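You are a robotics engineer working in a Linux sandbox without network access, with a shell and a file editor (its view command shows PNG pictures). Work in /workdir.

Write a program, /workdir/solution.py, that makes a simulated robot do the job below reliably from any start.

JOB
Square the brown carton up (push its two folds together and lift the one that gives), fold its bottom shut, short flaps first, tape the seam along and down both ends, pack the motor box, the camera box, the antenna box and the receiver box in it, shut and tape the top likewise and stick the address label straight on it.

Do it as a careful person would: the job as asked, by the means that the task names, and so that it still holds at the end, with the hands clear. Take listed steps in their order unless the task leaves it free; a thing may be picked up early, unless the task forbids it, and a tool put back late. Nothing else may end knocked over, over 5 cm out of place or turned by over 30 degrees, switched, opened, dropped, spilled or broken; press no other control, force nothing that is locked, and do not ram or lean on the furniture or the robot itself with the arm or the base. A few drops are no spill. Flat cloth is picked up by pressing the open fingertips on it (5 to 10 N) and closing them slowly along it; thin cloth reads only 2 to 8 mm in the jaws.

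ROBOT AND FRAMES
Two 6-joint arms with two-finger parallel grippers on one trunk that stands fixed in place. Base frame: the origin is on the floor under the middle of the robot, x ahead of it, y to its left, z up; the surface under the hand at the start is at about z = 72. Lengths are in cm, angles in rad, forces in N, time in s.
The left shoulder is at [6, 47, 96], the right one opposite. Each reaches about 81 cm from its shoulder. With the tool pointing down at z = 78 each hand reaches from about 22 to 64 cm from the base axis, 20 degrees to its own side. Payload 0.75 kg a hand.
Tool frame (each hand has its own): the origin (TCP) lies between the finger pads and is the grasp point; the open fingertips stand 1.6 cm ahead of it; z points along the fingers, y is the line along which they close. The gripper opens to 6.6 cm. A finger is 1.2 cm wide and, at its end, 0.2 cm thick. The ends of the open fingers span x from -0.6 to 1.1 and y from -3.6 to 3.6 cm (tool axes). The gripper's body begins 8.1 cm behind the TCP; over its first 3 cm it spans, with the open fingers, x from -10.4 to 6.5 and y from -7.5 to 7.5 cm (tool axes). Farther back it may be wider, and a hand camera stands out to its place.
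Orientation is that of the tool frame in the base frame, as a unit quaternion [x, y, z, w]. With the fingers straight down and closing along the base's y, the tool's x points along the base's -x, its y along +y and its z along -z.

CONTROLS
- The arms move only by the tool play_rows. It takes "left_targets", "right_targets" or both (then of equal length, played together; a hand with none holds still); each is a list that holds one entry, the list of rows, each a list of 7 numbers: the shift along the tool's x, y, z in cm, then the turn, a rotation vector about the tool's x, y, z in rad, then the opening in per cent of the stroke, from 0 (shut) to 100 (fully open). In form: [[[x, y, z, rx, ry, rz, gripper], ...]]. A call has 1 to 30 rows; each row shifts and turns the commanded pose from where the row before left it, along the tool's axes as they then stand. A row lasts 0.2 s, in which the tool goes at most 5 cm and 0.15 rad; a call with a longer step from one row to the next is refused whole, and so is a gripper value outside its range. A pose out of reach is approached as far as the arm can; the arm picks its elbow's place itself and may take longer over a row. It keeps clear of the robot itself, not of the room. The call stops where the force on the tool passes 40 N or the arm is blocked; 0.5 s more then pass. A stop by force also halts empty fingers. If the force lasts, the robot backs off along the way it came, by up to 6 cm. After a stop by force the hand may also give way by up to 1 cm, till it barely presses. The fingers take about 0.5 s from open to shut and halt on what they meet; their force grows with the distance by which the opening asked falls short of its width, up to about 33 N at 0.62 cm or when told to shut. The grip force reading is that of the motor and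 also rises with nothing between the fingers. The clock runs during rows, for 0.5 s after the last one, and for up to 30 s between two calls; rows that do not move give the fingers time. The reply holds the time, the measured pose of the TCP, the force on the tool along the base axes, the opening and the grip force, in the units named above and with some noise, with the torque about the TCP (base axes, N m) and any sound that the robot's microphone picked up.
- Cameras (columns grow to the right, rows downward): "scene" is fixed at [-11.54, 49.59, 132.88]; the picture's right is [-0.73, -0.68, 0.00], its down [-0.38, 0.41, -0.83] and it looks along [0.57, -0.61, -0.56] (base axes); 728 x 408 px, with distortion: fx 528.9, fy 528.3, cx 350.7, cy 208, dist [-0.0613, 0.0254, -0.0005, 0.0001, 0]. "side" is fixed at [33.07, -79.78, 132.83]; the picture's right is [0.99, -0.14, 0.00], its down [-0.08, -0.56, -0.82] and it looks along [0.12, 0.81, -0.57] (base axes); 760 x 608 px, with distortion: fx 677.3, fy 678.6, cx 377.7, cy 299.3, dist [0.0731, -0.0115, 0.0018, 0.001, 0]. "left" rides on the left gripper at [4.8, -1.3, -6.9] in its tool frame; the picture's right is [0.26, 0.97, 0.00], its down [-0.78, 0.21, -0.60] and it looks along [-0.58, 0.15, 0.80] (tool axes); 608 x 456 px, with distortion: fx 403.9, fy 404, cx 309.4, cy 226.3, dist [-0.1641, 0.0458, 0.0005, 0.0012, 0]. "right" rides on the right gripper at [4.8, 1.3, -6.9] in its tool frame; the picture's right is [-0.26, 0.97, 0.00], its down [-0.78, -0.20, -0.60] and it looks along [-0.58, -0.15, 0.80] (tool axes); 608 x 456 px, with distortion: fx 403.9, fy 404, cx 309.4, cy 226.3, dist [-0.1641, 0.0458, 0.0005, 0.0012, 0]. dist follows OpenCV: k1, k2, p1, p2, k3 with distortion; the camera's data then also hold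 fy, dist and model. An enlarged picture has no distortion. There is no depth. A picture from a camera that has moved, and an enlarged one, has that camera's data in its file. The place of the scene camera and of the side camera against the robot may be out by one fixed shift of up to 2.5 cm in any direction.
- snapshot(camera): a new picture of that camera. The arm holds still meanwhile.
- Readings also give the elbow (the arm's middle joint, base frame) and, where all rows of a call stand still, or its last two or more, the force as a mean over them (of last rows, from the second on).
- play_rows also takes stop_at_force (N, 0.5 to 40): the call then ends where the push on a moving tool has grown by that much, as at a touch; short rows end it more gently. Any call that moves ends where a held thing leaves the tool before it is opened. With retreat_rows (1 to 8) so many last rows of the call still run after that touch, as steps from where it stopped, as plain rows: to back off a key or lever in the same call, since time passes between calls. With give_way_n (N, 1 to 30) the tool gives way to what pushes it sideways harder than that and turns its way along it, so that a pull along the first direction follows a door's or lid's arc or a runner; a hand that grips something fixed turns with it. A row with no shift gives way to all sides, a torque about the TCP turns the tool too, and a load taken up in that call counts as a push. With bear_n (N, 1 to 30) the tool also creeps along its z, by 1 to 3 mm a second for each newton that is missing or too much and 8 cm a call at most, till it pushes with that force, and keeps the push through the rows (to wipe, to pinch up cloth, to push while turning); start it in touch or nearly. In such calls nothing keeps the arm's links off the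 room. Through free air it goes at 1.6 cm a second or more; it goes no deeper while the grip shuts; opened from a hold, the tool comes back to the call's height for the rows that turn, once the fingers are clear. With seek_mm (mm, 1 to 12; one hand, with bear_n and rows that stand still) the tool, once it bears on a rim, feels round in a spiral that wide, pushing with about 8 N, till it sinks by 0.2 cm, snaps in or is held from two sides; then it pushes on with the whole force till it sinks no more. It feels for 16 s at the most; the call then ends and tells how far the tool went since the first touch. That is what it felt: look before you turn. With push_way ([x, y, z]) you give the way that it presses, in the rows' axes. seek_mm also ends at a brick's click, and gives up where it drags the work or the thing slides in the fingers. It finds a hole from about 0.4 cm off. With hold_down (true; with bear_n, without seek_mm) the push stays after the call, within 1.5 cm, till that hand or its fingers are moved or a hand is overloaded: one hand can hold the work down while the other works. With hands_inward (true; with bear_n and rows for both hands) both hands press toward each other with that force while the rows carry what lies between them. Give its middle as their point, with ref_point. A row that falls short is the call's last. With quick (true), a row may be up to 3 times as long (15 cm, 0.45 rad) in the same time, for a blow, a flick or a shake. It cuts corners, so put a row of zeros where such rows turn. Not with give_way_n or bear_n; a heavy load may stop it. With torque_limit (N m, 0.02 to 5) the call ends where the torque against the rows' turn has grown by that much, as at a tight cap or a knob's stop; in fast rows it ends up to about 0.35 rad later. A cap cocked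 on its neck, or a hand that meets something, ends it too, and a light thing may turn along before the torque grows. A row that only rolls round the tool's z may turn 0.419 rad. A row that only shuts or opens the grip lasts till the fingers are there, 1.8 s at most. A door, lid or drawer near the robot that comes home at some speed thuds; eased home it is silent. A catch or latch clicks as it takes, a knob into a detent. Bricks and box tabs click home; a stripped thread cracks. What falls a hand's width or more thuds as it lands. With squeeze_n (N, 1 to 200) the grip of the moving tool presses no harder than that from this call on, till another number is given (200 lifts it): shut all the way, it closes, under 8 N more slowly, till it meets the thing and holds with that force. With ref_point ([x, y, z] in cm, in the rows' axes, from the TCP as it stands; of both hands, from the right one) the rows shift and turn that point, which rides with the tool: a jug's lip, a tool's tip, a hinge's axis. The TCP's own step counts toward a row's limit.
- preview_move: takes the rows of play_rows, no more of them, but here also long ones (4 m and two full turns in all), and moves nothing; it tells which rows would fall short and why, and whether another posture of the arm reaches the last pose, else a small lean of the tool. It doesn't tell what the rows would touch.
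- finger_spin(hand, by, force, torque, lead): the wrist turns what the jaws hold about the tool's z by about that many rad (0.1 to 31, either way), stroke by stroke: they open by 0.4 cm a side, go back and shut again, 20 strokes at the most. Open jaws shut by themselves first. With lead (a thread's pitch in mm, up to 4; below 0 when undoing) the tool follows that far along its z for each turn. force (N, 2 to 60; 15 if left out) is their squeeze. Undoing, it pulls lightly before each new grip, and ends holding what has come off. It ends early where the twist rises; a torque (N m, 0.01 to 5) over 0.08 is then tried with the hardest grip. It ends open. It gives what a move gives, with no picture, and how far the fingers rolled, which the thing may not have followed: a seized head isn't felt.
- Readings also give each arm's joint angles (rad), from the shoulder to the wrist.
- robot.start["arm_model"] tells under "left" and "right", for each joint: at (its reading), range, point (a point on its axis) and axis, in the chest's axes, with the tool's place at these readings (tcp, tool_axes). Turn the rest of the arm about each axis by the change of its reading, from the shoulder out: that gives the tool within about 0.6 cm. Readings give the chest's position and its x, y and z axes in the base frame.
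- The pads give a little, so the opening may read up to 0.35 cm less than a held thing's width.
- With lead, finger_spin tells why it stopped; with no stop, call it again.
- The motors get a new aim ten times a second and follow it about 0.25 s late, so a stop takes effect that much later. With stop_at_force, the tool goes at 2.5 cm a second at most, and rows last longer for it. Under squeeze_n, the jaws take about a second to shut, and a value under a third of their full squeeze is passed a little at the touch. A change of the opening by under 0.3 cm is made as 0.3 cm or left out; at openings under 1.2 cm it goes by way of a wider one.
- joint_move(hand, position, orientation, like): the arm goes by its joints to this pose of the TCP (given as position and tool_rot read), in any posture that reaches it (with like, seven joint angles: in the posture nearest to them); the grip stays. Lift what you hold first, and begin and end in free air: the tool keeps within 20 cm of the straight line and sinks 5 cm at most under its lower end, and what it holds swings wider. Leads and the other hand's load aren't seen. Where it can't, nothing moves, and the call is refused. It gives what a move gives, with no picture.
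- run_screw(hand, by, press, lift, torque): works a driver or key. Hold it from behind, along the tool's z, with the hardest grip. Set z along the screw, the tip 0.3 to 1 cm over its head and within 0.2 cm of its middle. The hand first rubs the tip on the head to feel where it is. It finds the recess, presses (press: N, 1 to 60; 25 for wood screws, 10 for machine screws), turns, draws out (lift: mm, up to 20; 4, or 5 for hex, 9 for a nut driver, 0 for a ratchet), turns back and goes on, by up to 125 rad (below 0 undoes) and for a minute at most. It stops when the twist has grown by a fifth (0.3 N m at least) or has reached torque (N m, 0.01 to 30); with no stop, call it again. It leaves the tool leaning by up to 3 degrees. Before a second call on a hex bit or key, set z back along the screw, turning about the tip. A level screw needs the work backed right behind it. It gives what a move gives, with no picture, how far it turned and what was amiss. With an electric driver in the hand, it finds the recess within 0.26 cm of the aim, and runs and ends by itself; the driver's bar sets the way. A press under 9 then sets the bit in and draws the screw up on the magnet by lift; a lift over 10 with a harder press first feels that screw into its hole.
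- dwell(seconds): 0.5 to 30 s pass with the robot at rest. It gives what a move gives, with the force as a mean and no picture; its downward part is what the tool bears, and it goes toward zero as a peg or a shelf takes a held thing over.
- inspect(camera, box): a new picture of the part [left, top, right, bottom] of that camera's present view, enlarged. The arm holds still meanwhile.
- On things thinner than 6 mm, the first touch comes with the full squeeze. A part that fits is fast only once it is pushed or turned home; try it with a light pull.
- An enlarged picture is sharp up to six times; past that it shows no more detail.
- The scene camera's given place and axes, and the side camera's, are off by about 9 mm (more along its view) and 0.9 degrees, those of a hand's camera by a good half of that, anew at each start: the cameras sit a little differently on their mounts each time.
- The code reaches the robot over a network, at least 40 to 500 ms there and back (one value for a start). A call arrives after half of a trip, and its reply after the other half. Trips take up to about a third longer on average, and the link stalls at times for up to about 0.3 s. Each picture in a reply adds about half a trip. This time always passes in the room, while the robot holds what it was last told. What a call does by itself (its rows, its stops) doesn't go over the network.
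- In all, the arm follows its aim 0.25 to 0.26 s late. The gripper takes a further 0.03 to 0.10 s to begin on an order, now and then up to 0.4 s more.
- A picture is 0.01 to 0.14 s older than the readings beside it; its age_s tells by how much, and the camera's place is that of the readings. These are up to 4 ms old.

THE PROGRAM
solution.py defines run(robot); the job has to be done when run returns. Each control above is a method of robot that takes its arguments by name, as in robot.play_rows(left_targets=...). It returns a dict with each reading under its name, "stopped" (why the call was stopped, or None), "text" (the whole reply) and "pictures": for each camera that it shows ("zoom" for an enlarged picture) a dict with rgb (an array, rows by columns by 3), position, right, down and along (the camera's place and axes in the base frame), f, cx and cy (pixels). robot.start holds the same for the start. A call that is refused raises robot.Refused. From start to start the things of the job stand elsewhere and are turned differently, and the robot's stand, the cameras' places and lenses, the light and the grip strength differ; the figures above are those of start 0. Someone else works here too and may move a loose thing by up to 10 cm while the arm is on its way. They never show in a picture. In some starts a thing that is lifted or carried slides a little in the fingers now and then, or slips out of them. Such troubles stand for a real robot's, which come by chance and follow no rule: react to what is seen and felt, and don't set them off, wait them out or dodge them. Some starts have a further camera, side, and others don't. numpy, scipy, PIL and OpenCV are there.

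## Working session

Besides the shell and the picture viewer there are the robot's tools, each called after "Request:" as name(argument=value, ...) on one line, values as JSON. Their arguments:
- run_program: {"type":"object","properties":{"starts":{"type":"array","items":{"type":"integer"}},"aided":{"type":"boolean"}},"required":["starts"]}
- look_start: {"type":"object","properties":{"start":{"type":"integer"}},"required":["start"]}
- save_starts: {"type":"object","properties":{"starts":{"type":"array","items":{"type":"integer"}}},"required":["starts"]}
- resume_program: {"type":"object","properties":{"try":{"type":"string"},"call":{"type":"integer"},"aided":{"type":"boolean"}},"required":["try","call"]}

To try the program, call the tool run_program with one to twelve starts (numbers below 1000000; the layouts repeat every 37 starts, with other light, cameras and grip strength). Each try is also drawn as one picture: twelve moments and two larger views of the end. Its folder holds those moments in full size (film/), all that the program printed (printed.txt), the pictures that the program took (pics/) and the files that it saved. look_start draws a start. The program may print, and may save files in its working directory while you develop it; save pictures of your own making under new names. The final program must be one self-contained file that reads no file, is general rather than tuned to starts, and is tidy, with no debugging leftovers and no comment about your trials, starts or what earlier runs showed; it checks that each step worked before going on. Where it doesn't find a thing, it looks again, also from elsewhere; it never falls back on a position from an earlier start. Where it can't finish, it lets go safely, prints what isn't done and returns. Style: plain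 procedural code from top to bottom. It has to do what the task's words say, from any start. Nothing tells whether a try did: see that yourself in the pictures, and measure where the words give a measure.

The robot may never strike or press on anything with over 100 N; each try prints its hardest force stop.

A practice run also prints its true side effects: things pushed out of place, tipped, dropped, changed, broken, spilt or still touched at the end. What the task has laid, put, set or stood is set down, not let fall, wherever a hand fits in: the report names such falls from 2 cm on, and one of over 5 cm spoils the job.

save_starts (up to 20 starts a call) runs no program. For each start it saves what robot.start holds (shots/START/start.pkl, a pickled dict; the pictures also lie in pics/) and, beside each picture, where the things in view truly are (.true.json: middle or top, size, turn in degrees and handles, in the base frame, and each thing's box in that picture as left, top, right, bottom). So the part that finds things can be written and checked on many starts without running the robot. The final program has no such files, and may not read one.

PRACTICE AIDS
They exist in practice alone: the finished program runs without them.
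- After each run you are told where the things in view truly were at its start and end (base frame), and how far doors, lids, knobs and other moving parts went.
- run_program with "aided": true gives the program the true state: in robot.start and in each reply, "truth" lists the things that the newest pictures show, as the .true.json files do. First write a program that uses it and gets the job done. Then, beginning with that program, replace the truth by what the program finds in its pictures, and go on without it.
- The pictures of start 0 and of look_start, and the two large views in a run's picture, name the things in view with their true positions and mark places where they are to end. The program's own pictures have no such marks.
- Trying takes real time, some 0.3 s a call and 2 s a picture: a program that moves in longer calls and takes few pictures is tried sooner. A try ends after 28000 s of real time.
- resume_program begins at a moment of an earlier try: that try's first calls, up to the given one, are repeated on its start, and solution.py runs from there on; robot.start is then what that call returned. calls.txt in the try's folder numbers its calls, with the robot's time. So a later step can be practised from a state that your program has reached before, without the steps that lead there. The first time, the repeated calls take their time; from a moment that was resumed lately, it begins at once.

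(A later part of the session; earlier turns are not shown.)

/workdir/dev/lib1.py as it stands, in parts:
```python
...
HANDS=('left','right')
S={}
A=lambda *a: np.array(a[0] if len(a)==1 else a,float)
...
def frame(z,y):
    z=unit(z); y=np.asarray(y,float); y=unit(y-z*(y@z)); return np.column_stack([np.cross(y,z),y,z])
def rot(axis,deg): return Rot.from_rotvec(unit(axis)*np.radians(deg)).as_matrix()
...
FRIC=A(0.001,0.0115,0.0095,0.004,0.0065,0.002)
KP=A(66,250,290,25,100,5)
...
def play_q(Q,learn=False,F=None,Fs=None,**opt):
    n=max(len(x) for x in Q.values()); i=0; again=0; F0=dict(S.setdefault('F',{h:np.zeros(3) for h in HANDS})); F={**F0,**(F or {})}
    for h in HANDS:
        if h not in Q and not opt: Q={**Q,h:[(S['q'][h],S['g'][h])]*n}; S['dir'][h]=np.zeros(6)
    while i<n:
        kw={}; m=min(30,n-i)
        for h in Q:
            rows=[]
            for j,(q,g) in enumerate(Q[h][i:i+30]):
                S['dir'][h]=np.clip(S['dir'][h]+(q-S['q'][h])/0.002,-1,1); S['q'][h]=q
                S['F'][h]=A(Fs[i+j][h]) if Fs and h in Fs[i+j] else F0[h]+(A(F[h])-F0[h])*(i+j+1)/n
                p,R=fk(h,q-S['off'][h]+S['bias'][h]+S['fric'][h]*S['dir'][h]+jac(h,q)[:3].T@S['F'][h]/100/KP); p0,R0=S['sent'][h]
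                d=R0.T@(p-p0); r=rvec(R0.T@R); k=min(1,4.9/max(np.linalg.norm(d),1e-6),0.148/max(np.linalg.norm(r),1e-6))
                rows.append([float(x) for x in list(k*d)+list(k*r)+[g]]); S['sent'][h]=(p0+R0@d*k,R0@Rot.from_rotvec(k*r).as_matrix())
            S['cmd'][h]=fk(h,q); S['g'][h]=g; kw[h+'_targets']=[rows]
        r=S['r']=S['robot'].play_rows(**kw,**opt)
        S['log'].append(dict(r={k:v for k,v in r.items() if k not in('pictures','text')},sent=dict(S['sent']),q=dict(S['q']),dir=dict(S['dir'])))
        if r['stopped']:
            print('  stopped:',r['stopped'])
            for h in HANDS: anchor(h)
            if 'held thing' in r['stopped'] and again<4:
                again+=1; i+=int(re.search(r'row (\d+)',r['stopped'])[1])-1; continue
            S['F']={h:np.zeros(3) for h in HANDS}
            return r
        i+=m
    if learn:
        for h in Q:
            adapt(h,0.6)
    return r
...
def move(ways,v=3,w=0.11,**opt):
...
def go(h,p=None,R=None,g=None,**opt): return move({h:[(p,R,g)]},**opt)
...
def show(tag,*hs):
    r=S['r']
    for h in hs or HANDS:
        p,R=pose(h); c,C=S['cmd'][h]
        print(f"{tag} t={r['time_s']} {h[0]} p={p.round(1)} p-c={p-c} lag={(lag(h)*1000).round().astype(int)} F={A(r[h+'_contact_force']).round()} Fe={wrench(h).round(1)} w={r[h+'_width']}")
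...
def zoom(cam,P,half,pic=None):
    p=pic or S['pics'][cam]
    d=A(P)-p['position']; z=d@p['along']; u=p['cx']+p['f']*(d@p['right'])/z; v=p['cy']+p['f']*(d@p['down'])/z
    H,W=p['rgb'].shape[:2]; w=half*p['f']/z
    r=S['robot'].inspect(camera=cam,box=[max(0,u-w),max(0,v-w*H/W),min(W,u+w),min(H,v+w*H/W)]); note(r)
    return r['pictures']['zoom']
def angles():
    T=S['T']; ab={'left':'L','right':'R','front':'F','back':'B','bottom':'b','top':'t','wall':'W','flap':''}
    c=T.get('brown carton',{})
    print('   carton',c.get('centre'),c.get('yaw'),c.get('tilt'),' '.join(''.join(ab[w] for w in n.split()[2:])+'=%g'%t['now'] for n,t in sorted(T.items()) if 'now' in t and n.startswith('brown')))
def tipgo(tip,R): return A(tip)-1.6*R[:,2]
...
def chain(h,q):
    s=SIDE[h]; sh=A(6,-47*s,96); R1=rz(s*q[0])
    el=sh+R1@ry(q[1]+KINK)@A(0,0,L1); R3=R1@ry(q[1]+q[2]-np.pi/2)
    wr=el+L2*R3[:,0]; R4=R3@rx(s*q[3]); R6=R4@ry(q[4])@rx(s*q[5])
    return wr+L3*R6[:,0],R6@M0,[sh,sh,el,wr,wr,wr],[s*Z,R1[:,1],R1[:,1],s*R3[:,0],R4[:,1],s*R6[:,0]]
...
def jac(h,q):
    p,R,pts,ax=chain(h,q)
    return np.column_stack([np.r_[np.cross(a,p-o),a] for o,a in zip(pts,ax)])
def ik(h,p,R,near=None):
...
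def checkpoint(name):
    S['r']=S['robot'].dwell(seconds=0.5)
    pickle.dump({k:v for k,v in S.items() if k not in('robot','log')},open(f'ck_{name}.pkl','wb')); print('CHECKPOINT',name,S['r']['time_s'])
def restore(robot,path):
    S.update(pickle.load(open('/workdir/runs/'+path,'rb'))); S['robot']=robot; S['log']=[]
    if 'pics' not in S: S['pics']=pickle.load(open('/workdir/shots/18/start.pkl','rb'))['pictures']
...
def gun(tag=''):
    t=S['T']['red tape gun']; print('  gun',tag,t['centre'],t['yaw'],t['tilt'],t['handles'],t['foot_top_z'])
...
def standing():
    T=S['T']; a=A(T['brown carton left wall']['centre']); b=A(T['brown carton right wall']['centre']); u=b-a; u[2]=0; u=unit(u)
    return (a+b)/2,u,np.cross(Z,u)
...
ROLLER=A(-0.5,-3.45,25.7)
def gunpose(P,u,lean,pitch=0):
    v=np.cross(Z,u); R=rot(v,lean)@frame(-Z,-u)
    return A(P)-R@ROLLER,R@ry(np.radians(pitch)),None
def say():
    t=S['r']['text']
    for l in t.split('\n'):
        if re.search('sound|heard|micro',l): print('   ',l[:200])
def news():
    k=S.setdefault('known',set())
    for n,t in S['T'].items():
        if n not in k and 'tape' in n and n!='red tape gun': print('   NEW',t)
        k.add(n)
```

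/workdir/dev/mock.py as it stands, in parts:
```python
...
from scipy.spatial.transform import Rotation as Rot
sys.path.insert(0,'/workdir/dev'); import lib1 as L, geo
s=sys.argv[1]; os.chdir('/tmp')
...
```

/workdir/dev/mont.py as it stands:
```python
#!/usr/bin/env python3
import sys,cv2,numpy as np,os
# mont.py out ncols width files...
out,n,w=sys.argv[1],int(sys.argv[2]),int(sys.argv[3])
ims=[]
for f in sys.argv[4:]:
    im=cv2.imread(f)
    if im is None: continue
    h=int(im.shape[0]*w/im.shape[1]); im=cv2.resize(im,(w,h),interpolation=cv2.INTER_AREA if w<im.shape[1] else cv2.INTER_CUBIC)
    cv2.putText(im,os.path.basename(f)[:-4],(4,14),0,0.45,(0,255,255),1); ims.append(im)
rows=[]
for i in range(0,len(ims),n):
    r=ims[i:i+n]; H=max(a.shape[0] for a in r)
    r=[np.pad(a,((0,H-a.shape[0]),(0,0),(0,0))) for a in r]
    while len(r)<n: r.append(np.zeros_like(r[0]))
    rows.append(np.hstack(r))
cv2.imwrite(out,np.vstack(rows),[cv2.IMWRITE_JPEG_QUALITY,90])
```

Request:
resume_program(try="034_start18", call=153, aided=true)

```text
start 18: the program ran to its end; ended at 265 s after 25 calls; force stops 0; side effects: ct gun is still touched; picture: runs/035_start18/film.png
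truly, at the start (base frame, cm): brown carton middle [41.5, -1.5, 72.2], turned -90.0 degrees; motor box middle [36.5, 33.3, 74.0], turned 87.0 degrees; brown carton inside top [37.0, -1.5, 79.8], turned -90.0 degrees; camera box middle [29.5, 20.0, 73.8], turned -96.0 degrees; antenna box middle [44.6, 27.9, 73.4], turned 112.0 degrees; receiver box middle [38.5, 18.8, 73.2], turned -4.0 degrees; address label middle [51.8, 27.0, 79.5], turned -90.0 degrees; brown carton left bottom flap middle [33.0, 2.0, 72.8], turned to 0.0 degrees (shut 90.0, open 0.0); label feeder middle [55.6, 27.0, 75.7], turned -90.0 degrees; brown carton front bottom flap middle [32.6, -1.5, 72.2], turned to 0.0 degrees (shut 90.0, open 0.0); brown carton left wall middle [41.5, 2.0, 72.8], turned to 2.0 degrees (shut 90.0, open 0.0); brown carton back bottom flap middle [32.6, -16.5, 73.1], turned to 0.0 degrees (shut 90.0, open 0.0); brown carton back wall middle [41.5, -16.5, 73.1], turned to 178.0 degrees (shut 90.0, open 0.0); brown carton left top flap middle [50.0, 2.0, 72.8], turned to 0.0 degrees (shut 90.0, open 0.0); brown carton front top flap middle [50.4, -1.5, 72.2], turned to 0.0 degrees (shut 90.0, open 0.0); brown carton back top flap middle [50.4, -16.5, 73.1], turned to 0.0 degrees (shut 90.0, open 0.0)
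truly, at the end (base frame, cm): brown carton middle [33.2, -9.9, 84.6], turned -114.0 degrees; motor box middle [36.5, 33.3, 74.0], turned 87.0 degrees; brown carton inside top [40.2, -13.0, 89.1], turned -114.0 degrees; camera box middle [29.5, 20.0, 73.8], turned -96.0 degrees; antenna box middle [44.6, 27.9, 73.4], turned 112.0 degrees; receiver box middle [38.5, 18.8, 73.2], turned -4.0 degrees; address label middle [51.8, 27.0, 79.5], turned -90.0 degrees; brown carton front bottom flap middle [36.7, -11.4, 89.9], turned to 87.5 degrees (shut 90.0, open 0.0); brown carton right bottom flap middle [37.2, -20.1, 88.8], turned to 97.2 degrees (shut 90.0, open 0.0); red tape gun middle [37.0, -20.9, 106.2], turned 67.0 degrees; brown carton back bottom flap middle [43.5, -15.2, 89.8], turned to 87.8 degrees (shut 90.0, open 0.0); brown carton left bottom flap middle [43.0, -6.4, 88.6], turned to 100.7 degrees (shut 90.0, open 0.0); brown carton right wall middle [35.5, -23.5, 84.6], turned to 87.5 degrees (shut 90.0, open 0.0); brown carton left wall middle [44.6, -3.1, 84.6], turned to 87.5 degrees (shut 90.0, open 0.0); brown carton back wall middle [47.0, -16.7, 84.6], turned to 92.5 degrees (shut 90.0, open 0.0); brown carton front top flap middle [33.3, -9.9, 75.8], turned to 2.2 degrees (shut 90.0, open 0.0)
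truly, parts that move: brown carton left bottom flap turns from 90 (shut) to 0 (open) degrees: 0 at the start, 0 to 100.9 on the way, 100.7 at the end; brown carton front bottom flap turns from 90 (shut) to 0 (open) degrees: 0 at the start, 0 to 90.6 on the way, 87.5 at the end; brown carton left wall turns from 90 (shut) to 0 (open) degrees: 2 at the start, 2 to 87.5 on the way, 87.5 at the end; brown carton back bottom flap turns from 90 (shut) to 0 (open) degrees: 0 at the start, 0 to 87.9 on the way, 87.8 at the end; brown carton back wall turns from 90 (shut) to 0 (open) degrees: 178 at the start, 92.5 to 178 on the way, 92.5 at the end; brown carton left top flap turns from 90 (shut) to 0 (open) degrees: 0 at the start, 0 to 0 on the way, 0 at the end; brown carton front top flap turns from 90 (shut) to 0 (open) degrees: 0 at the start, -5.3 to 2.3 on the way, 2.2 at the end; brown carton back top flap turns from 90 (shut) to 0 (open) degrees: 0 at the start, 0 to 0 on the way, 0 at the end
settled t=234.9 r p=[ 40.  -40.  108.1] p-c=[0.03 0.   0.07] lag=[ 0  3 -1  0  4  1] F=[15.  2.  3.] Fe=[1.5 0.3 0.7] w=2.18
above t=244.7 r p=[ 40.6 -10.8 117.2] p-c=[0.02 0.06 0.21] lag=[-1 -3 11  1 -4  1] F=[  1.  -1. -11.] Fe=[-1.  -0.9 -0.3] w=2.18
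   carton [33.2, -9.9, 84.6] -114.0 90 Bb=85.6 Bt=6 BW=92.5 Fb=84.4 Ft=2.2 Lb=100.7 Lt=0 LW=87.5 Rb=97.2 Rt=-0.1 RW=87.5
  gun  [43.9, -5.2, 107.8] 66.0 90 [[41.5, -10.4, 115.4]] [91.3, 124.3]
CHECKPOINT above 246.4
down t=247.7 r p=[ 41.  -10.5 116.2] p-c=[0.2  0.04 0.07] lag=[ 3 -5  9 -3  0  0] F=[-3. -3. -2.] Fe=[ 0.4 -0.1  2.7] w=2.18
   carton [33.2, -9.9, 84.6] -114.0 90 Bb=85.8 Bt=6 BW=92.5 Fb=84.5 Ft=2.2 Lb=100.7 Lt=0 LW=87.5 Rb=97.2 Rt=-0.1 RW=87.5
  gun  [44.1, -4.9, 106.6] 66.0 90 [[41.9, -10.0, 114.3]] [90.1, 123.2]
roll t=249.4 r p=[ 40.7 -11.  116.4] p-c=[ 0.16  0.12 -0.03] lag=[ 2 -3  1 -3  7  2] F=[-13. -13. -15.] Fe=[2.5 2.4 2.1] w=2.18
   carton [33.2, -9.9, 84.6] -114.0 90 Bb=86.5 Bt=6 BW=92.5 Fb=85.1 Ft=2.2 Lb=100.7 Lt=0 LW=87.5 Rb=97.2 Rt=-0.1 RW=87.5
  gun  [43.7, -5.7, 106.6] 66.0 90 [[41.6, -10.6, 114.5]] [90.0, 123.2]
roll t=250.9 r p=[ 40.6 -11.1 116.6] p-c=[ 0.12  0.12 -0.05] lag=[ 1 -4  3 -2  4 -1] F=[-13. -11. -15.] Fe=[1.6 1.6 1.1] w=2.18
   carton [33.2, -9.9, 84.6] -114.0 90 Bb=86.9 Bt=6 BW=92.5 Fb=85.5 Ft=2.2 Lb=100.7 Lt=0 LW=87.5 Rb=97.2 Rt=-0.1 RW=87.5
  gun  [43.5, -6.2, 106.6] 66.0 90 [[41.4, -10.8, 114.7]] [90.0, 123.2]
CHECKPOINT rolled 252.7
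left off t=256.6 r p=[ 40.6 -11.1 116.4] p-c=[ 0.16  0.13 -0.27] lag=[  0 -10   7   1  -1  -1] F=[3. 3. 3.] Fe=[ 0.4  0.4 -1.4] w=2.18
   carton [33.2, -9.9, 84.6] -114.0 90 Bb=87.8 Bt=6 BW=92.5 Fb=87.5 Ft=2.2 Lb=100.7 Lt=0 LW=87.5 Rb=97.2 Rt=-0.1 RW=87.5
  gun  [43.5, -6.3, 106.4] 66.0 90 [[41.5, -10.8, 114.5]] [89.8, 122.9]
roll t=259.8 r p=[ 38.1 -16.6 117. ] p-c=[ 0.08  0.09 -0.34] lag=[ 0 -3 -8 -1  6  2] F=[14. 12. 12.] Fe=[ 2.   2.  -1.3] w=2.18
    heard: rip, rip
   carton [33.2, -9.9, 84.6] -114.0 90 Bb=87.8 Bt=6 BW=92.5 Fb=87.5 Ft=2.2 Lb=100.7 Lt=0 LW=87.5 Rb=97.2 Rt=-0.1 RW=87.5
  gun  [40.2, -13.4, 106.2] 67.0 90 [[38.8, -16.7, 115.0]] [89.9, 122.5]
roll t=263.5 r p=[ 34.9 -24.1 117.1] p-c=[ 0.13 -0.06 -0.29] lag=[ 4 -7 -1 -1 -3  2] F=[12.  8. 10.] Fe=[-0.4 -0.9  0.7] w=2.18
    heard: rip
   carton [33.2, -9.9, 84.6] -114.0 90 Bb=87.8 Bt=6 BW=92.5 Fb=87.5 Ft=2.2 Lb=100.7 Lt=0 LW=87.5 Rb=97.2 Rt=-0.1 RW=87.5
  gun  [37.0, -20.9, 106.2] 67.0 90 [[35.6, -24.1, 115.0]] [89.9, 122.5]
CHECKPOINT end 265.3
```

```bash
cd /workdir; python3 dev/mont.py v/a.jpg 3 520 $(ls runs/035_start18/pics/*zoom.png | tail -6)
```

```text
(no output)
```

View /workdir/v/a.jpg

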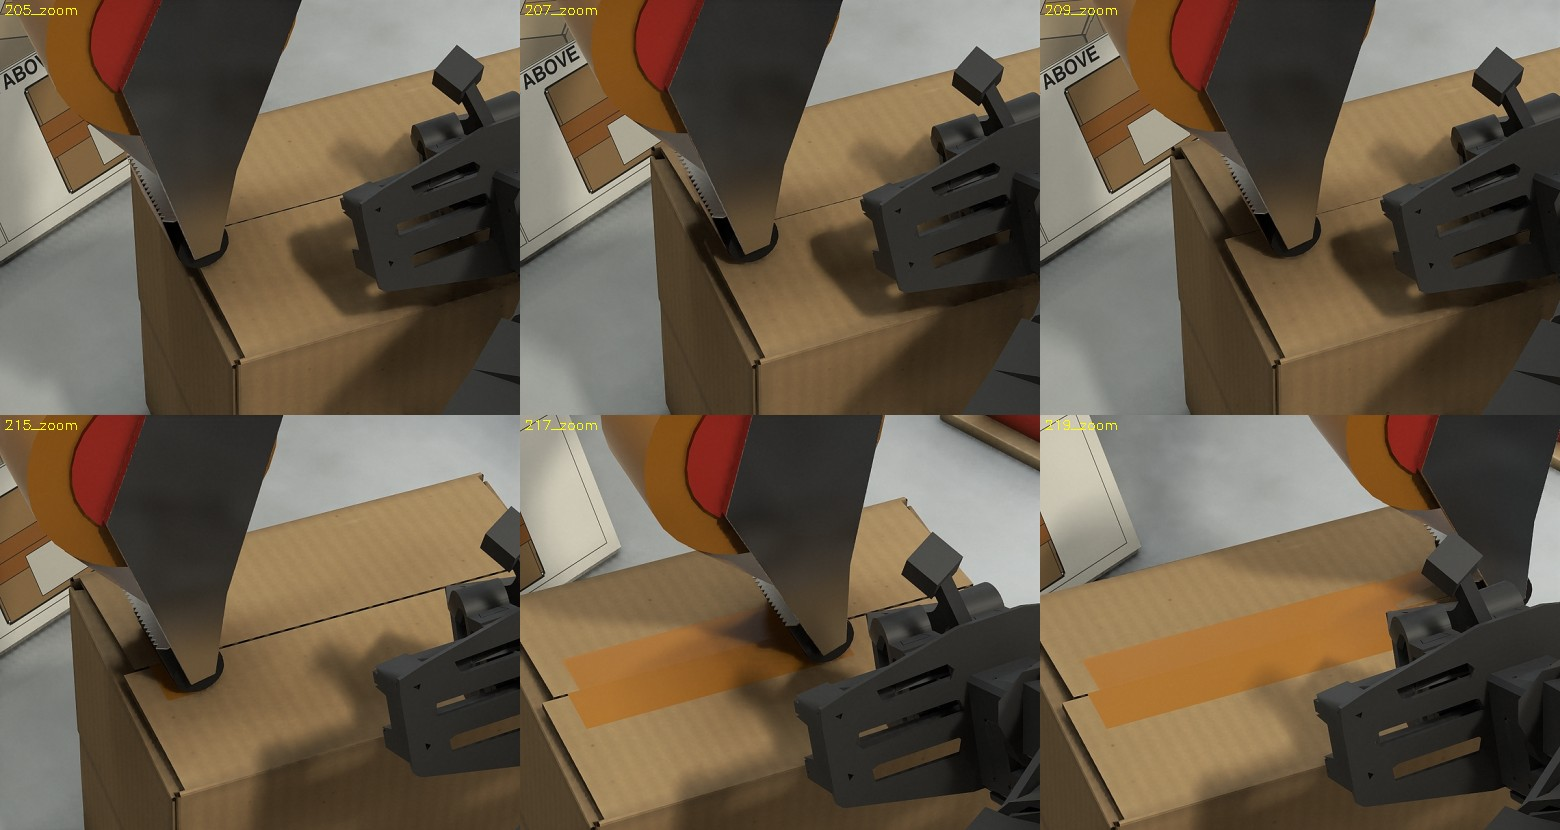

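```bash
cd /workdir; grep dwell runs/035_start18/calls.txt | tail -3; cat > dev/e25.py <<'EOF'
def main(robot):
    restore(robot,'035_start18/ck_end.pkl')
    M,u,v=standing(); top=M+5.6*Z; F0={h:np.zeros(3) for h in HANDS}
    def G(a,z,lean): return gunpose(top+a*u+z*Z,u,lean)
    def see(tag,cam='scene'):
        show(tag,'right'); say(); zoom(cam,top+11*u,14); angles(); gun(); news()
    R=frame(0.5*v+0.4*u-Z,S['cmd']['left'][1][:,1]); tip=top-3*u-5.5*v
    move({'left':[(S['cmd']['left'][0]+4*Z-3*u,None,None),(tipgo(tip+2*Z,R),R,0)]},learn=True); go('left',tipgo(tip,R),v=0.6,F={'left':-10*Z}); show('press','left')
    for ph in (30,60,90):
        x=np.radians(ph); n=np.sin(x)*u+np.cos(x)*Z
        move({'right':[G(11.3+1.2*np.sin(x),1.2*np.cos(x),12+0.6*ph)]},v=0.7,w=0.05,F={'right':-6*n}); see('ph%d'%ph)
    for z in (-2.5,-5):
        move({'right':[G(12.5,z,66)]},v=0.5); see('z')
    checkpoint('tab')
    for lean in (45,35,25):
        a=np.radians(90-lean); out=max(0,-1.15*np.cos(a)+2.6*np.sin(a)-1.2)
        move({'right':[G(12.5+out,-5,lean)]},v=0.7,w=0.04,F={'right':-4*u}); see('lean%d'%lean)
    move({'right':[G(17,-5,30)]},v=0.7,F={'right':0*u}); see('off')
    move({'right':[G(24,0,30)]},v=1); see('off')
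    checkpoint('cut')
EOF
dev/b dev/lib1.py dev/e25.py; GUN=1 python3 dev/mock.py 18 035_start18/ck_end.pkl 2>&1| grep -i -E "mock|error|unreach"
```

```text
162 246.4 s dwell
169 252.7 s dwell
178 265.3 s dwell
01:10:14
MOCK OK 12 calls 294.7 s
```

Request:
resume_program(try="035_start18", call=178, aided=true)

```text
start 18: the program ran to its end; ended at 305 s after 24 calls; force stops 0; side effects: ct carton front bottom is still touched; ct gun is still touched; picture: runs/036_start18/film.png
truly, at the start (base frame, cm): brown carton middle [41.5, -1.5, 72.2], turned -90.0 degrees; motor box middle [36.5, 33.3, 74.0], turned 87.0 degrees; brown carton inside top [37.0, -1.5, 79.8], turned -90.0 degrees; camera box middle [29.5, 20.0, 73.8], turned -96.0 degrees; antenna box middle [44.6, 27.9, 73.4], turned 112.0 degrees; receiver box middle [38.5, 18.8, 73.2], turned -4.0 degrees; address label middle [51.8, 27.0, 79.5], turned -90.0 degrees; brown carton left bottom flap middle [33.0, 2.0, 72.8], turned to 0.0 degrees (shut 90.0, open 0.0); label feeder middle [55.6, 27.0, 75.7], turned -90.0 degrees; brown carton front bottom flap middle [32.6, -1.5, 72.2], turned to 0.0 degrees (shut 90.0, open 0.0); brown carton left wall middle [41.5, 2.0, 72.8], turned to 2.0 degrees (shut 90.0, open 0.0); brown carton back bottom flap middle [32.6, -16.5, 73.1], turned to 0.0 degrees (shut 90.0, open 0.0); brown carton back wall middle [41.5, -16.5, 73.1], turned to 178.0 degrees (shut 90.0, open 0.0); brown carton left top flap middle [50.0, 2.0, 72.8], turned to 0.0 degrees (shut 90.0, open 0.0); brown carton front top flap middle [50.4, -1.5, 72.2], turned to 0.0 degrees (shut 90.0, open 0.0); brown carton back top flap middle [50.4, -16.5,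 73.1], turned to 0.0 degrees (shut 90.0, open 0.0)
truly, at the end (base frame, cm): brown carton middle [33.4, -10.0, 84.6], turned -114.0 degrees; motor box middle [36.5, 33.3, 74.0], turned 87.0 degrees; brown carton inside top [40.5, -13.1, 89.1], turned -114.0 degrees; camera box middle [29.5, 20.0, 73.8], turned -96.0 degrees; antenna box middle [44.6, 27.9, 73.4], turned 112.0 degrees; receiver box middle [38.5, 18.8, 73.2], turned -4.0 degrees; address label middle [51.8, 27.0, 79.5], turned -90.0 degrees; brown carton front bottom flap middle [36.9, -11.6, 89.9], turned to 87.3 degrees (shut 90.0, open 0.0); brown carton left bottom flap middle [43.2, -6.6, 88.6], turned to 100.7 degrees (shut 90.0, open 0.0); brown carton back bottom flap middle [43.7, -15.3, 89.9], turned to 87.5 degrees (shut 90.0, open 0.0); brown carton left wall middle [44.9, -3.2, 84.6], turned to 87.5 degrees (shut 90.0, open 0.0); brown carton right bottom flap middle [37.5, -20.2, 88.8], turned to 97.2 degrees (shut 90.0, open 0.0); red tape gun middle [29.3, -38.8, 105.2], turned 65.0 degrees; brown carton front top flap middle [33.4, -10.0, 75.8], turned to 0.0 degrees (shut 90.0, open 0.0); brown carton back wall middle [47.2, -16.8, 84.6], turned to 92.5 degrees (shut 90.0, open 0.0); brown carton right wall middle [35.8, -23.6, 84.6], turned to 87.5 degrees (shut 90.0, open 0.0)
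truly, parts that move: brown carton left bottom flap turns from 90 (shut) to 0 (open) degrees: 0 at the start, 0 to 100.7 on the way, 100.7 at the end; brown carton front bottom flap turns from 90 (shut) to 0 (open) degrees: 0 at the start, 0 to 87.5 on the way, 87.3 at the end; brown carton left wall turns from 90 (shut) to 0 (open) degrees: 2 at the start, 2 to 87.5 on the way, 87.5 at the end; brown carton back bottom flap turns from 90 (shut) to 0 (open) degrees: 0 at the start, 0 to 87.9 on the way, 87.5 at the end; brown carton back wall turns from 90 (shut) to 0 (open) degrees: 178 at the start, 92.5 to 178 on the way, 92.5 at the end; brown carton left top flap turns from 90 (shut) to 0 (open) degrees: 0 at the start, 0 to 0 on the way, 0 at the end; brown carton front top flap turns from 90 (shut) to 0 (open) degrees: 0 at the start, -0.8 to 2.2 on the way, 0 at the end; brown carton back top flap turns from 90 (shut) to 0 (open) degrees: 0 at the start, 0 to 6 on the way, 5.9 at the end
.5 Fb=87.4 Ft=-0.1 Lb=100.7 Lt=0 LW=87.5 Rb=97.2 Rt=-0.1 RW=87.5
  gun  [30.6, -34.9, 100.6] 67.0 91 [[27.0, -43.3, 103.0]] [88.3, 112.8]
z t=283.9 r p=[ 25.8 -44.8 101.6] p-c=[ 0.29 -0.17  0.25] lag=[  3 -29   9 -16 -16  19] F=[ 0. -1.  1.] Fe=[-4.8 -1.5  7.9] w=2.22
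   carton [33.5, -10.0, 84.6] -114.0 90 Bb=87.7 Bt=6 BW=92.5 Fb=87.4 Ft=-0.1 Lb=100.7 Lt=0 LW=87.5 Rb=97.2 Rt=-0.1 RW=87.5
  gun  [30.8, -35.0, 98.1] 66.0 90 [[27.1, -43.4, 100.6]] [85.8, 110.4]
z t=286.4 r p=[ 25.8 -44.8  99. ] p-c=[ 0.31 -0.15  0.19] lag=[  0 -34  11 -14 -16  21] F=[ 0. -3.  1.] Fe=[-3.7 -0.6  7.4] w=2.22
   carton [33.5, -10.0, 84.6] -114.0 90 Bb=87.7 Bt=6 BW=92.5 Fb=87.4 Ft=-0.1 Lb=100.7 Lt=0 LW=87.5 Rb=97.2 Rt=-0.1 RW=87.5
  gun  [30.8, -35.0, 95.5] 66.0 90 [[27.1, -43.4, 98.0]] [83.2, 107.8]
CHECKPOINT tab 288.1
lean45 t=291.8 r p=[ 28.2 -38.9 106.9] p-c=[0.11 0.02 1.04] lag=[ 27   4  14 -37 -28  31] F=[ -1.  -2. -10.] Fe=[-19.  -15.   27.8] w=2.22
   carton [33.4, -10.0, 84.6] -114.0 90 Bb=87.6 Bt=6 BW=92.5 Fb=87.4 Ft=-0 Lb=100.7 Lt=0 LW=87.5 Rb=97.2 Rt=-0.1 RW=87.5
  gun  [32.5, -30.8, 99.7] 66.0 89 [[29.4, -37.8, 105.3]] [84.3, 115.2]
lean35 t=294.5 r p=[ 29.8 -35.5 108.9] p-c=[0.22 0.18 0.69] lag=[ 23  -7  14 -42 -16  33] F=[ -7.  -2. -10.] Fe=[ -9.1 -10.4  25.5] w=2.22
   carton [33.4, -10.0, 84.6] -114.0 90 Bb=87.6 Bt=6 BW=92.5 Fb=87.4 Ft=-0 Lb=100.7 Lt=0 LW=87.5 Rb=97.2 Rt=-0.1 RW=87.5
  gun  [33.4, -28.6, 100.3] 67.0 90 [[30.8, -34.7, 107.1]] [84.0, 116.5]
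lean25 t=297.1 r p=[ 31.3 -31.8 110.5] p-c=[0.17 0.4  0.58] lag=[ 13  -4  12 -39  -1  21] F=[ -8.  -2. -13.] Fe=[-1.  -3.5 22. ] w=2.22
   carton [33.4, -10.0, 84.6] -114.0 90 Bb=87.6 Bt=6 BW=92.5 Fb=87.4 Ft=-0 Lb=100.7 Lt=0 LW=87.5 Rb=97.2 Rt=-0.1 RW=87.5
  gun  [34.2, -26.4, 100.7] 68.0 91 [[32.1, -31.3, 108.6]] [84.1, 117.3]
off t=300.2 r p=[ 28.5 -38.  109.5] p-c=[-0.12 -0.41  0.36] lag=[ 30  10   2 -14 -15  25] F=[9. 1. 2.] Fe=[ -9.5 -12.2  25.8] w=2.24
   carton [33.4, -10.0, 84.6] -114.0 90 Bb=87.6 Bt=6 BW=92.5 Fb=87.4 Ft=0 Lb=100.7 Lt=0 LW=87.5 Rb=97.2 Rt=-0.1 RW=87.5
  gun  [31.8, -32.2, 100.1] 65.0 90 [[29.4, -37.5, 107.6]] [83.6, 116.6]
off t=303.2 r p=[ 25.9 -44.7 114.5] p-c=[ 0.07 -0.69  0.36] lag=[ 53  -6  10 -21 -18  44] F=[ -5.   3. -13.] Fe=[-11.5 -18.6  40.9] w=2.24
    heard: snap
   carton [33.4, -10.0, 84.6] -114.0 90 Bb=87.5 Bt=6 BW=92.5 Fb=87.3 Ft=0 Lb=100.7 Lt=0 LW=87.5 Rb=97.2 Rt=-0.1 RW=87.5
  gun  [29.3, -38.8, 105.1] 65.0 90 [[26.9, -44.1, 112.6]] [88.6, 121.6]
CHECKPOINT cut 305.1
```

```bash
cd /workdir; head -22 runs/036_start18/printed.txt | cut -c1-170; python3 dev/mont.py v/a.jpg 4 420 $(ls runs/036_start18/pics/*zoom.png | tail -10); grep -i -n "heard" runs/036_start18/calls.txt | head
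```

```text
press t=269.6 l p=[35.9 -7.1 91.6] p-c=[0.05 0.48 0.  ] lag=[  4  14 -25   3  10  -8] F=[ 4. -6. 19.] Fe=[ 1.1 -1.1  0.5] w=0.0
ph30 t=273.4 r p=[ 30.7 -33.2 115.2] p-c=[-0.01 -0.21  0.01] lag=[ 15  -3   3 -11 -13  17] F=[9. 2. 4.] Fe=[-6.  -6.9 13.2] w=2.18
    heard: snap, rip
   carton [33.5, -10.0, 84.6] -114.0 90 Bb=87.8 Bt=6 BW=92.5 Fb=87.5 Ft=-0.1 Lb=100.7 Lt=0 LW=87.5 Rb=97.2 Rt=-0.1 RW=87.5
  gun  [34.0, -27.0, 106.1] 67.0 90 [[31.6, -32.6, 113.4]] [89.6, 122.5]
ph60 t=277.3 r p=[ 27.5 -39.8 110.9] p-c=[-0.2  -0.07  0.34] lag=[ 21   3   2 -17 -23  23] F=[ 8. -2.  1.] Fe=[-15.2 -11.5  17.2] w=2.18
   carton [33.5, -10.0, 84.6] -114.0 90 Bb=87.8 Bt=6 BW=92.5 Fb=87.5 Ft=-0.1 Lb=100.7 Lt=0 LW=87.5 Rb=97.2 Rt=-0.1 RW=87.5
  gun  [31.9, -31.3, 104.4] 66.0 90 [[28.6, -38.7, 109.4]] [89.5, 119.3]
ph90 t=281.2 r p=[ 25.7 -44.8 104. ] p-c=[ 0.16 -0.15  0.22] lag=[  4 -27   8 -11 -18  20] F=[ 3. -1.  0.] Fe=[-6.8 -2.   8.2] w=2.21
   carton [33.5, -10.0, 84.6] -114.0 90 Bb=87.7 Bt=6 BW=92.5 Fb=87.4 Ft=-0.1 Lb=100.7 Lt=0 LW=87.5 Rb=97.2 Rt=-0.1 RW=87.5
  gun  [30.6, -34.9, 100.6] 67.0 91 [[27.0, -43.3, 103.0]] [88.3, 112.8]
z t=283.9 r p=[ 25.8 -44.8 101.6] p-c=[ 0.29 -0.17  0.25] lag=[  3 -29   9 -16 -16  19] F=[ 0. -1.  1.] Fe=[-4.8 -1.5  7.9] w=2.22
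   carton [33.5, -10.0, 84.6] -114.0 90 Bb=87.7 Bt=6 BW=92.5 Fb=87.4 Ft=-0.1 Lb=100.7 Lt=0 LW=87.5 Rb=97.2 Rt=-0.1 RW=87.5
  gun  [30.8, -35.0, 98.1] 66.0 90 [[27.1, -43.4, 100.6]] [85.8, 110.4]
z t=286.4 r p=[ 25.8 -44.8  99. ] p-c=[ 0.31 -0.15  0.19] lag=[  0 -34  11 -14 -16  21] F=[ 0. -3.  1.] Fe=[-3.7 -0.6  7.4] w=2.22
   carton [33.5, -10.0, 84.6] -114.0 90 Bb=87.7 Bt=6 BW=92.5 Fb=87.4 Ft=-0.1 Lb=100.7 Lt=0 LW=87.5 Rb=97.2 Rt=-0.1 RW=87.5
  gun  [30.8, -35.0, 95.5] 66.0 90 [[27.1, -43.4, 98.0]] [83.2, 107.8]
CHECKPOINT tab 288.1
lean45 t=291.8 r p=[ 28.2 -38.9 106.9] p-c=[0.11 0.02 1.04] lag=[ 27   4  14 -37 -28  31] F=[ -1.  -2. -10.] Fe=[-19.  -15.   27.8] w=2.22
   carton [33.4, -10.0, 84.6] -114.0 90 Bb=87.6 Bt=6 BW=92.5 Fb=87.4 Ft=-0 Lb=100.7 Lt=0 LW=87.5 Rb=97.2 Rt=-0.1 RW=87.5
  gun  [32.5, -30.8, 99.7] 66.0 89 [[29.4, -37.8, 105.3]] [84.3, 115.2]
lean35 t=294.5 r p=[ 29.8 -35.5 108.9] p-c=[0.22 0.18 0.69] lag=[ 23  -7  14 -42 -16  33] F=[ -7.  -2. -10.] Fe=[ -9.1 -10.4  25.5] w=2.22
```

View /workdir/v/a.jpg

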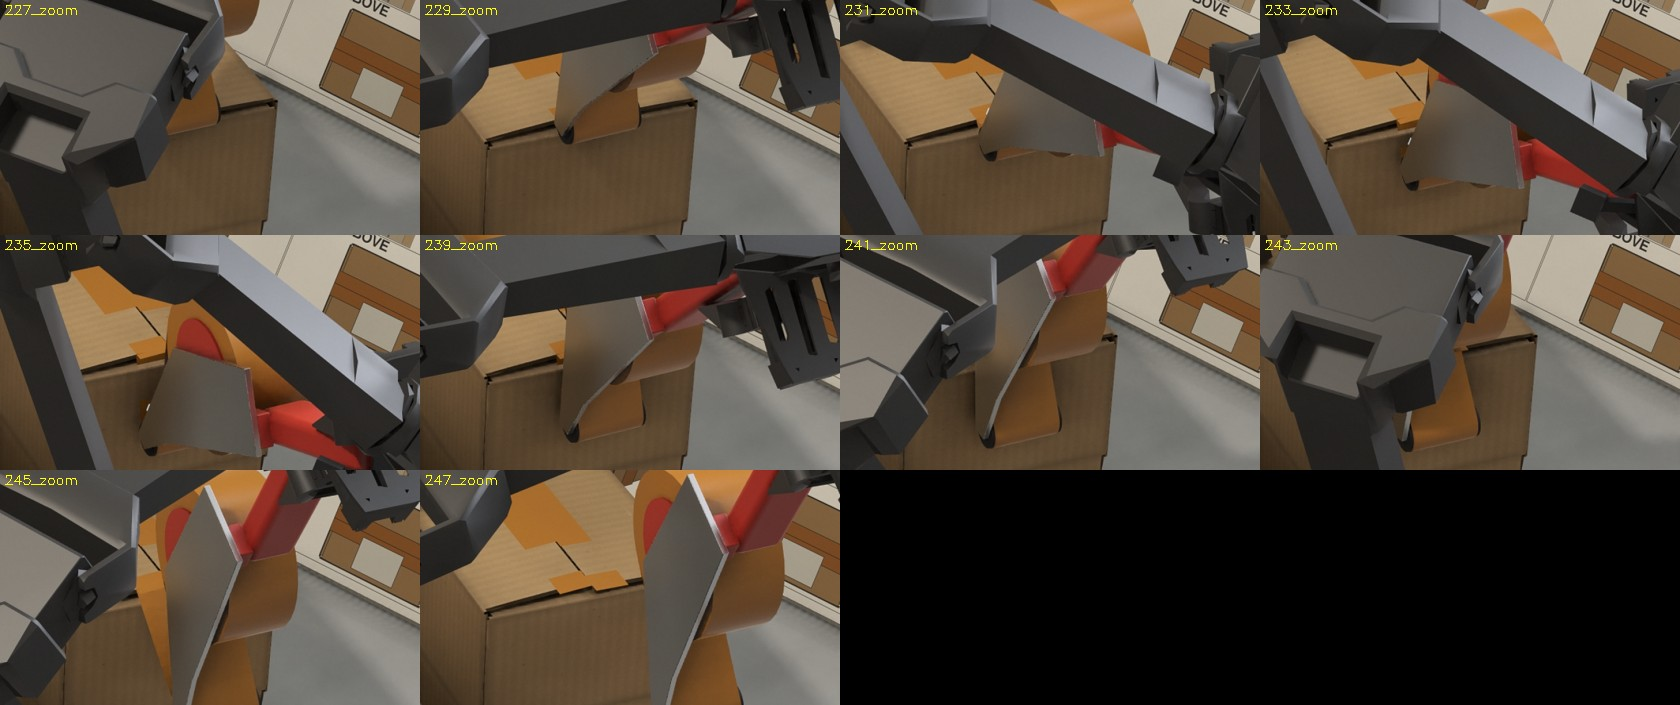

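```bash
cd /workdir; grep dwell runs/036_start18/calls.txt | tail -2; python3 - <<'EOF'
s=open('/workdir/dev/lib1.py').read()
s=s.replace("jac(h,q)[:3].T@S['F'][h]/100/KP)","jac_at(h,q,S.get('at',{}).get(h)).T@S['F'][h]/100/KP)")
s+='''
def jac_at(h,q,at=None):
    p,R,pts,ax=chain(h,q); p=p if at is None else p+R@at
    return np.column_stack([np.cross(a,p-o) for o,a in zip(pts,ax)])
def roller_truth(u):
    t=S['T']['red tape gun']; c=A(t['centre']); d=c-A(t['handles'][0]); v=np.cross(Z,u)
    lean=np.degrees(np.arctan2(-d@u,-d[2]))-10.6; R=rot(v,lean)
    return c+R@(-14.4*Z+5.05*u)+v*(d@v)*14.4/8.55,lean
'''
open('/workdir/dev/lib1.py','w').write(s)
import sys; sys.path.insert(0,'/workdir/dev')
from lib1 import *
for u,M in ((A(-.407,-.914,0),A(40.3,-13.4,90.2)),(A(0,-1,0),A(36,-17,90.2)),(A(0,-1,0),A(36,-17,82.9))):
  for a,z,lean,n in ((-12.5,-4,10,-u),(-11,1.2,25,Z),(0,1.2,12,Z),(0,1.2,25,Z),(0,1.2,40,Z),(11,1.2,25,Z),(11,1.2,40,Z),(12.5,-3,50,u),(12.5,-3,66,u)):
    p,R,_=gunpose(M+a*u+z*Z,u,lean); q=ik('right',p,R)
    if q is None: print(a,z,lean,'-'); continue
    J=jac_at('right',q,ROLLER); C=J@np.diag(1/KP)@J.T/100
    print(a,z,lean,q.round(1),'k=%.1f'%(1/(n@C@n)),'slide per N',(C@n).round(2),'fric cm',np.abs(n@J*FRIC).sum().round(2))
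EOF
```

```text
191 288.1 s dwell
202 305.1 s dwell
-12.5 -4 10 -
-11 1.2 25 [0.7 0.3 0.8 0.2 1.6 1.2] k=4.3 slide per N [0.02 0.15 0.23] fric cm 1.19
0 1.2 12 [0.7 0.4 0.7 0.1 1.9 1.2] k=7.6 slide per N [0.03 0.07 0.13] fric cm 0.9
0 1.2 25 [ 0.6 -0.1  1.4  0.2  1.5  1. ] k=5.1 slide per N [0.02 0.18 0.2 ] fric cm 1.08
0 1.2 40 [ 0.4 -0.4  1.9  0.5  1.2  0.7] k=3.1 slide per N [0.02 0.29 0.33] fric cm 1.17
11 1.2 25 [ 0.4 -0.3  1.6  0.3  1.5  0.8] k=5.9 slide per N [0.02 0.21 0.17] fric cm 0.93
11 1.2 40 [-0.  -0.6  2.   0.6  1.4  0.4] k=3.0 slide per N [0.08 0.37 0.34] fric cm 0.88
12.5 -3 50 [-0.5 -0.6  2.3  0.9  1.5 -0.1] k=2.2 slide per N [-0.16 -0.42 -0.41] fric cm 0.19
12.5 -3 66 [-0.9 -0.4  2.6  1.   1.7 -0.7] k=5.6 slide per N [-0.11 -0.15 -0.23] fric cm 0.38
-12.5 -4 10 [0.9 0.6 0.5 0.1 1.9 1. ] k=1.8 slide per N [-0.41  0.55  0.08] fric cm 0.7
-11 1.2 25 [0.7 0.1 1.1 0.3 1.6 0.8] k=4.6 slide per N [-0.06  0.21  0.22] fric cm 1.06
0 1.2 12 [0.7 0.2 1.  0.2 1.8 0.7] k=8.7 slide per N [0.   0.09 0.11] fric cm 0.83
0 1.2 25 [ 0.4 -0.1  1.4  0.4  1.6  0.5] k=5.2 slide per N [-0.04  0.25  0.19] fric cm 0.91
0 1.2 40 [ 0.1 -0.2  1.7  0.7  1.6  0.1] k=2.8 slide per N [0.   0.4  0.36] fric cm 0.83
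11 1.2 25 [ 0.1 -0.2  1.5  0.4  1.8  0.2] k=5.8 slide per N [0.01 0.26 0.17] fric cm 0.75
11 1.2 40 [-0.3 -0.2  1.7  0.7  1.8 -0.2] k=3.2 slide per N [0.1  0.37 0.31] fric cm 0.63
12.5 -3 50 [-0.5 -0.1  1.9  0.8  1.8 -0.5] k=2.1 slide per N [-0.08 -0.48 -0.33] fric cm 0.46
12.5 -3 66 [-0.7  0.2  1.9  0.8  1.8 -0.8] k=3.8 slide per N [-0.03 -0.26 -0.2 ] fric cm 0.47
-12.5 -4 10 [0.9 0.4 1.  0.1 1.6 0.9] k=1.6 slide per N [-0.46  0.62  0.11] fric cm 0.84
-11 1.2 25 [0.7 0.1 1.4 0.3 1.3 0.7] k=4.5 slide per N [-0.04  0.24  0.22] fric cm 1.07
0 1.2 12 [0.7 0.1 1.4 0.2 1.6 0.7] k=8.3 slide per N [0.02 0.12 0.12] fric cm 0.85
0 1.2 25 [ 0.4 -0.1  1.7  0.4  1.4  0.4] k=5.0 slide per N [-0.01  0.27  0.2 ] fric cm 0.92
0 1.2 40 [ 0.1 -0.2  1.9  0.7  1.4 -0. ] k=2.8 slide per N [0.07 0.39 0.35] fric cm 0.8
11 1.2 25 [ 0.1 -0.2  1.8  0.4  1.5  0.1] k=5.6 slide per N [0.04 0.28 0.18] fric cm 0.75
11 1.2 40 [-0.3 -0.2  1.9  0.7  1.6 -0.3] k=3.2 slide per N [0.16 0.36 0.31] fric cm 0.65
12.5 -3 50 [-0.5  0.   2.   0.7  1.6 -0.7] k=2.3 slide per N [-0.1  -0.44 -0.29] fric cm 0.55
12.5 -3 66 [-0.7  0.3  2.   0.8  1.7 -1. ] k=3.9 slide per N [-0.02 -0.25 -0.17] fric cm 0.56
```

```bash
cd /workdir; cat > dev/e26.py <<'EOF'
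def main(robot):
    restore(robot,'036_start18/ck_cut.pkl'); S['at']={'right':ROLLER}
    M,u,v=standing(); top=M+5.5*Z; F0={h:np.zeros(3) for h in HANDS}
    def G(a,z,lean): return gunpose(top+a*u+z*Z,u,lean)
    def see(tag,cam='scene'):
        say(); zoom(cam,top+(11 if cam=='scene' else 0)*u,14); P,l=roller_truth(u); d=P-top; print(tag,'roller u %.2f v %.2f z %.2f lean %.0f'%(d@u,d@v,d[2],l),S['T']['brown carton']['centre'],A(S['r']['right_contact_force']).round(),S['r']['right_width'])
    move({'right':[G(15,4,30),G(2,3,22)]},learn=True); see('above','side')
    move({'right':[G(2,1.2,22)]},v=0.4,F={'right':-7*Z}); see('down','side')
    for a in (5,8,11.3): move({'right':[G(a,1.2,22+a)]},v=0.7); see('roll','side')
    for ph in (45,90):
        x=np.radians(ph); n=np.sin(x)*u+np.cos(x)*Z
        move({'right':[G(11.3+1.2*np.sin(x),1.2*np.cos(x),33+0.37*ph)]},v=0.7,w=0.05,F={'right':-6*n}); see('ph%d'%ph)
    for z in (-1.5,-3,-4.5,-6):
        move({'right':[G(12.5,z,66)]},v=0.5); see('z')
    checkpoint('tab')
    for lean in (50,40,30,20):
        a=np.radians(90-lean); out=max(0,-1.15*np.cos(a)+2.6*np.sin(a)-1.2)
        move({'right':[G(12.5+out,-6,lean)]},v=0.7,w=0.04,F={'right':-3*u}); see('lean%d'%lean)
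    for a in (15,17,19,21,23): move({'right':[G(a,-6,30)]},v=0.7,F={'right':0*u}); see('off')
    checkpoint('cut')
EOF
dev/b dev/lib1.py dev/e26.py; GUN=1 python3 dev/mock.py 18 036_start18/ck_cut.pkl 2>&1| grep -i -E "mock|error|unreach"
```

```text
01:13:08
MOCK OK 20 calls 342.1 s
```

Request:
resume_program(try="036_start18", call=202, aided=true)

```text
start 18: the program ran to its end; ended at 359 s after 42 calls; force stops 0; side effects: ct carton front bottom is still touched; ct gun is still touched; picture: runs/037_start18/film.png
truly, at the start (base frame, cm): brown carton middle [41.5, -1.5, 72.2], turned -90.0 degrees; motor box middle [36.5, 33.3, 74.0], turned 87.0 degrees; brown carton inside top [37.0, -1.5, 79.8], turned -90.0 degrees; camera box middle [29.5, 20.0, 73.8], turned -96.0 degrees; antenna box middle [44.6, 27.9, 73.4], turned 112.0 degrees; receiver box middle [38.5, 18.8, 73.2], turned -4.0 degrees; address label middle [51.8, 27.0, 79.5], turned -90.0 degrees; brown carton left bottom flap middle [33.0, 2.0, 72.8], turned to 0.0 degrees (shut 90.0, open 0.0); label feeder middle [55.6, 27.0, 75.7], turned -90.0 degrees; brown carton front bottom flap middle [32.6, -1.5, 72.2], turned to 0.0 degrees (shut 90.0, open 0.0); brown carton left wall middle [41.5, 2.0, 72.8], turned to 2.0 degrees (shut 90.0, open 0.0); brown carton back bottom flap middle [32.6, -16.5, 73.1], turned to 0.0 degrees (shut 90.0, open 0.0); brown carton back wall middle [41.5, -16.5, 73.1], turned to 178.0 degrees (shut 90.0, open 0.0); brown carton left top flap middle [50.0, 2.0, 72.8], turned to 0.0 degrees (shut 90.0, open 0.0); brown carton front top flap middle [50.4, -1.5, 72.2], turned to 0.0 degrees (shut 90.0, open 0.0); brown carton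 back top flap middle [50.4, -16.5, 73.1], turned to 0.0 degrees (shut 90.0, open 0.0)
truly, at the end (base frame, cm): brown carton middle [33.6, -9.9, 84.6], turned -114.0 degrees; motor box middle [36.5, 33.3, 74.0], turned 87.0 degrees; brown carton inside top [40.6, -13.0, 89.1], turned -114.0 degrees; camera box middle [29.5, 20.0, 73.8], turned -96.0 degrees; antenna box middle [44.6, 27.9, 73.4], turned 112.0 degrees; receiver box middle [38.5, 18.8, 73.2], turned -4.0 degrees; address label middle [51.8, 27.0, 79.5], turned -90.0 degrees; brown carton front bottom flap middle [37.1, -11.5, 89.9], turned to 87.2 degrees (shut 90.0, open 0.0); brown carton left bottom flap middle [43.3, -6.4, 88.6], turned to 100.6 degrees (shut 90.0, open 0.0); brown carton back bottom flap middle [43.9, -15.1, 89.9], turned to 87.2 degrees (shut 90.0, open 0.0); brown carton left wall middle [45.0, -3.1, 84.6], turned to 87.6 degrees (shut 90.0, open 0.0); brown carton right bottom flap middle [37.7, -20.1, 88.8], turned to 97.1 degrees (shut 90.0, open 0.0); red tape gun middle [29.3, -38.1, 98.3], turned 68.0 degrees; brown carton front top flap middle [33.5, -9.9, 75.8], turned to -0.3 degrees (shut 90.0, open 0.0); brown carton back wall middle [47.4, -16.6, 84.6], turned to 92.4 degrees (shut 90.0, open 0.0); brown carton right wall middle [36.0, -23.5, 84.6], turned to 87.6 degrees (shut 90.0, open 0.0)
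truly, parts that move: brown carton left bottom flap turns from 90 (shut) to 0 (open) degrees: 0 at the start, 0 to 100.7 on the way, 100.6 at the end; brown carton front bottom flap turns from 90 (shut) to 0 (open) degrees: 0 at the start, 0 to 87.5 on the way, 87.2 at the end; brown carton left wall turns from 90 (shut) to 0 (open) degrees: 2 at the start, 2 to 87.6 on the way, 87.6 at the end; brown carton back bottom flap turns from 90 (shut) to 0 (open) degrees: 0 at the start, 0 to 87.8 on the way, 87.2 at the end; brown carton back wall turns from 90 (shut) to 0 (open) degrees: 178 at the start, 92.4 to 178 on the way, 92.4 at the end; brown carton left top flap turns from 90 (shut) to 0 (open) degrees: 0 at the start, 0 to 0 on the way, 0 at the end; brown carton front top flap turns from 90 (shut) to 0 (open) degrees: 0 at the start, -0.8 to 2.2 on the way, -0.3 at the end; brown carton back top flap turns from 90 (shut) to 0 (open) degrees: 0 at the start, 0 to 0 on the way, 0 at the end
above roller u 3.33 v 0.08 z 2.94 lean 19 [33.4, -10.0, 84.6] [-11.  -6. -16.] 2.24
    heard: rip
down roller u 3.94 v 0.32 z 1.04 lean 18 [33.4, -10.0, 84.6] [ 9.  4. 14.] 2.24
    heard: rip
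roll roller u 5.99 v 0.46 z 1.04 lean 26 [33.4, -10.0, 84.6] [8. 5. 9.] 2.18
    heard: rip
roll roller u 8.72 v 0.48 z 1.10 lean 30 [33.4, -10.0, 84.6] [8. 4. 8.] 2.18
roll roller u 13.68 v 0.59 z -0.28 lean 30 [33.4, -10.0, 84.6] [10.  2.  2.] 2.18
ph45 roller u 12.72 v -0.65 z 0.50 lean 49 [33.4, -10.0, 84.6] [ 8. -2.  0.] 2.18
ph90 roller u 12.34 v -0.07 z 0.33 lean 66 [33.4, -10.0, 84.6] [ 4. -1. -0.] 2.22
z roller u 12.54 v -0.40 z -1.82 lean 64 [33.4, -10.0, 84.6] [ 2. -5.  0.] 2.24
z roller u 12.49 v -0.16 z -3.31 lean 64 [33.4, -10.0, 84.6] [ 0. -1.  2.] 2.24
z roller u 12.49 v -0.16 z -4.81 lean 64 [33.4, -10.0, 84.6] [-0. -2.  1.] 2.24
z roller u 12.50 v -0.31 z -6.42 lean 64 [33.4, -10.0, 84.6] [ 1. -2.  2.] 2.24
CHECKPOINT tab 335.8
lean50 roller u 12.95 v 0.03 z -5.74 lean 48 [33.4, -10.0, 84.6] [-2. -2. -9.] 2.24
lean40 roller u 12.70 v -0.48 z -5.86 lean 38 [33.4, -10.0, 84.6] [-9. -1. -8.] 2.24
lean30 roller u 13.68 v -0.39 z -5.93 lean 27 [33.4, -10.0, 84.6] [-9. -4. -9.] 2.27
lean20 roller u 15.19 v 0.04 z -5.62 lean 15 [33.6, -9.9, 84.6] [-9. -9. -2.] 2.31
off roller u 17.67 v -0.05 z -6.91 lean 24 [33.6, -9.9, 84.6] [9. 3. 1.] 2.3
    heard: snap
off roller u 19.80 v -0.03 z -6.81 lean 24 [33.6, -9.9, 84.6] [ 8.  2. -0.] 2.3
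off roller u 21.99 v -0.08 z -6.92 lean 23 [33.6, -9.9, 84.6] [8. 1. 2.] 2.3
off roller u 24.02 v -0.23 z -6.92 lean 23 [33.6, -9.9, 84.6] [ 8. -1.  1.] 2.3
off roller u 25.93 v -0.07 z -7.02 lean 23 [33.6, -9.9, 84.6] [ 7. -2.  0.] 2.3
CHECKPOINT cut 359.3
```

```bash
cd /workdir; python3 dev/mont.py v/a.jpg 5 340 $(ls runs/037_start18/pics/*zoom.png | tail -20)
```

```text
(no output)
```

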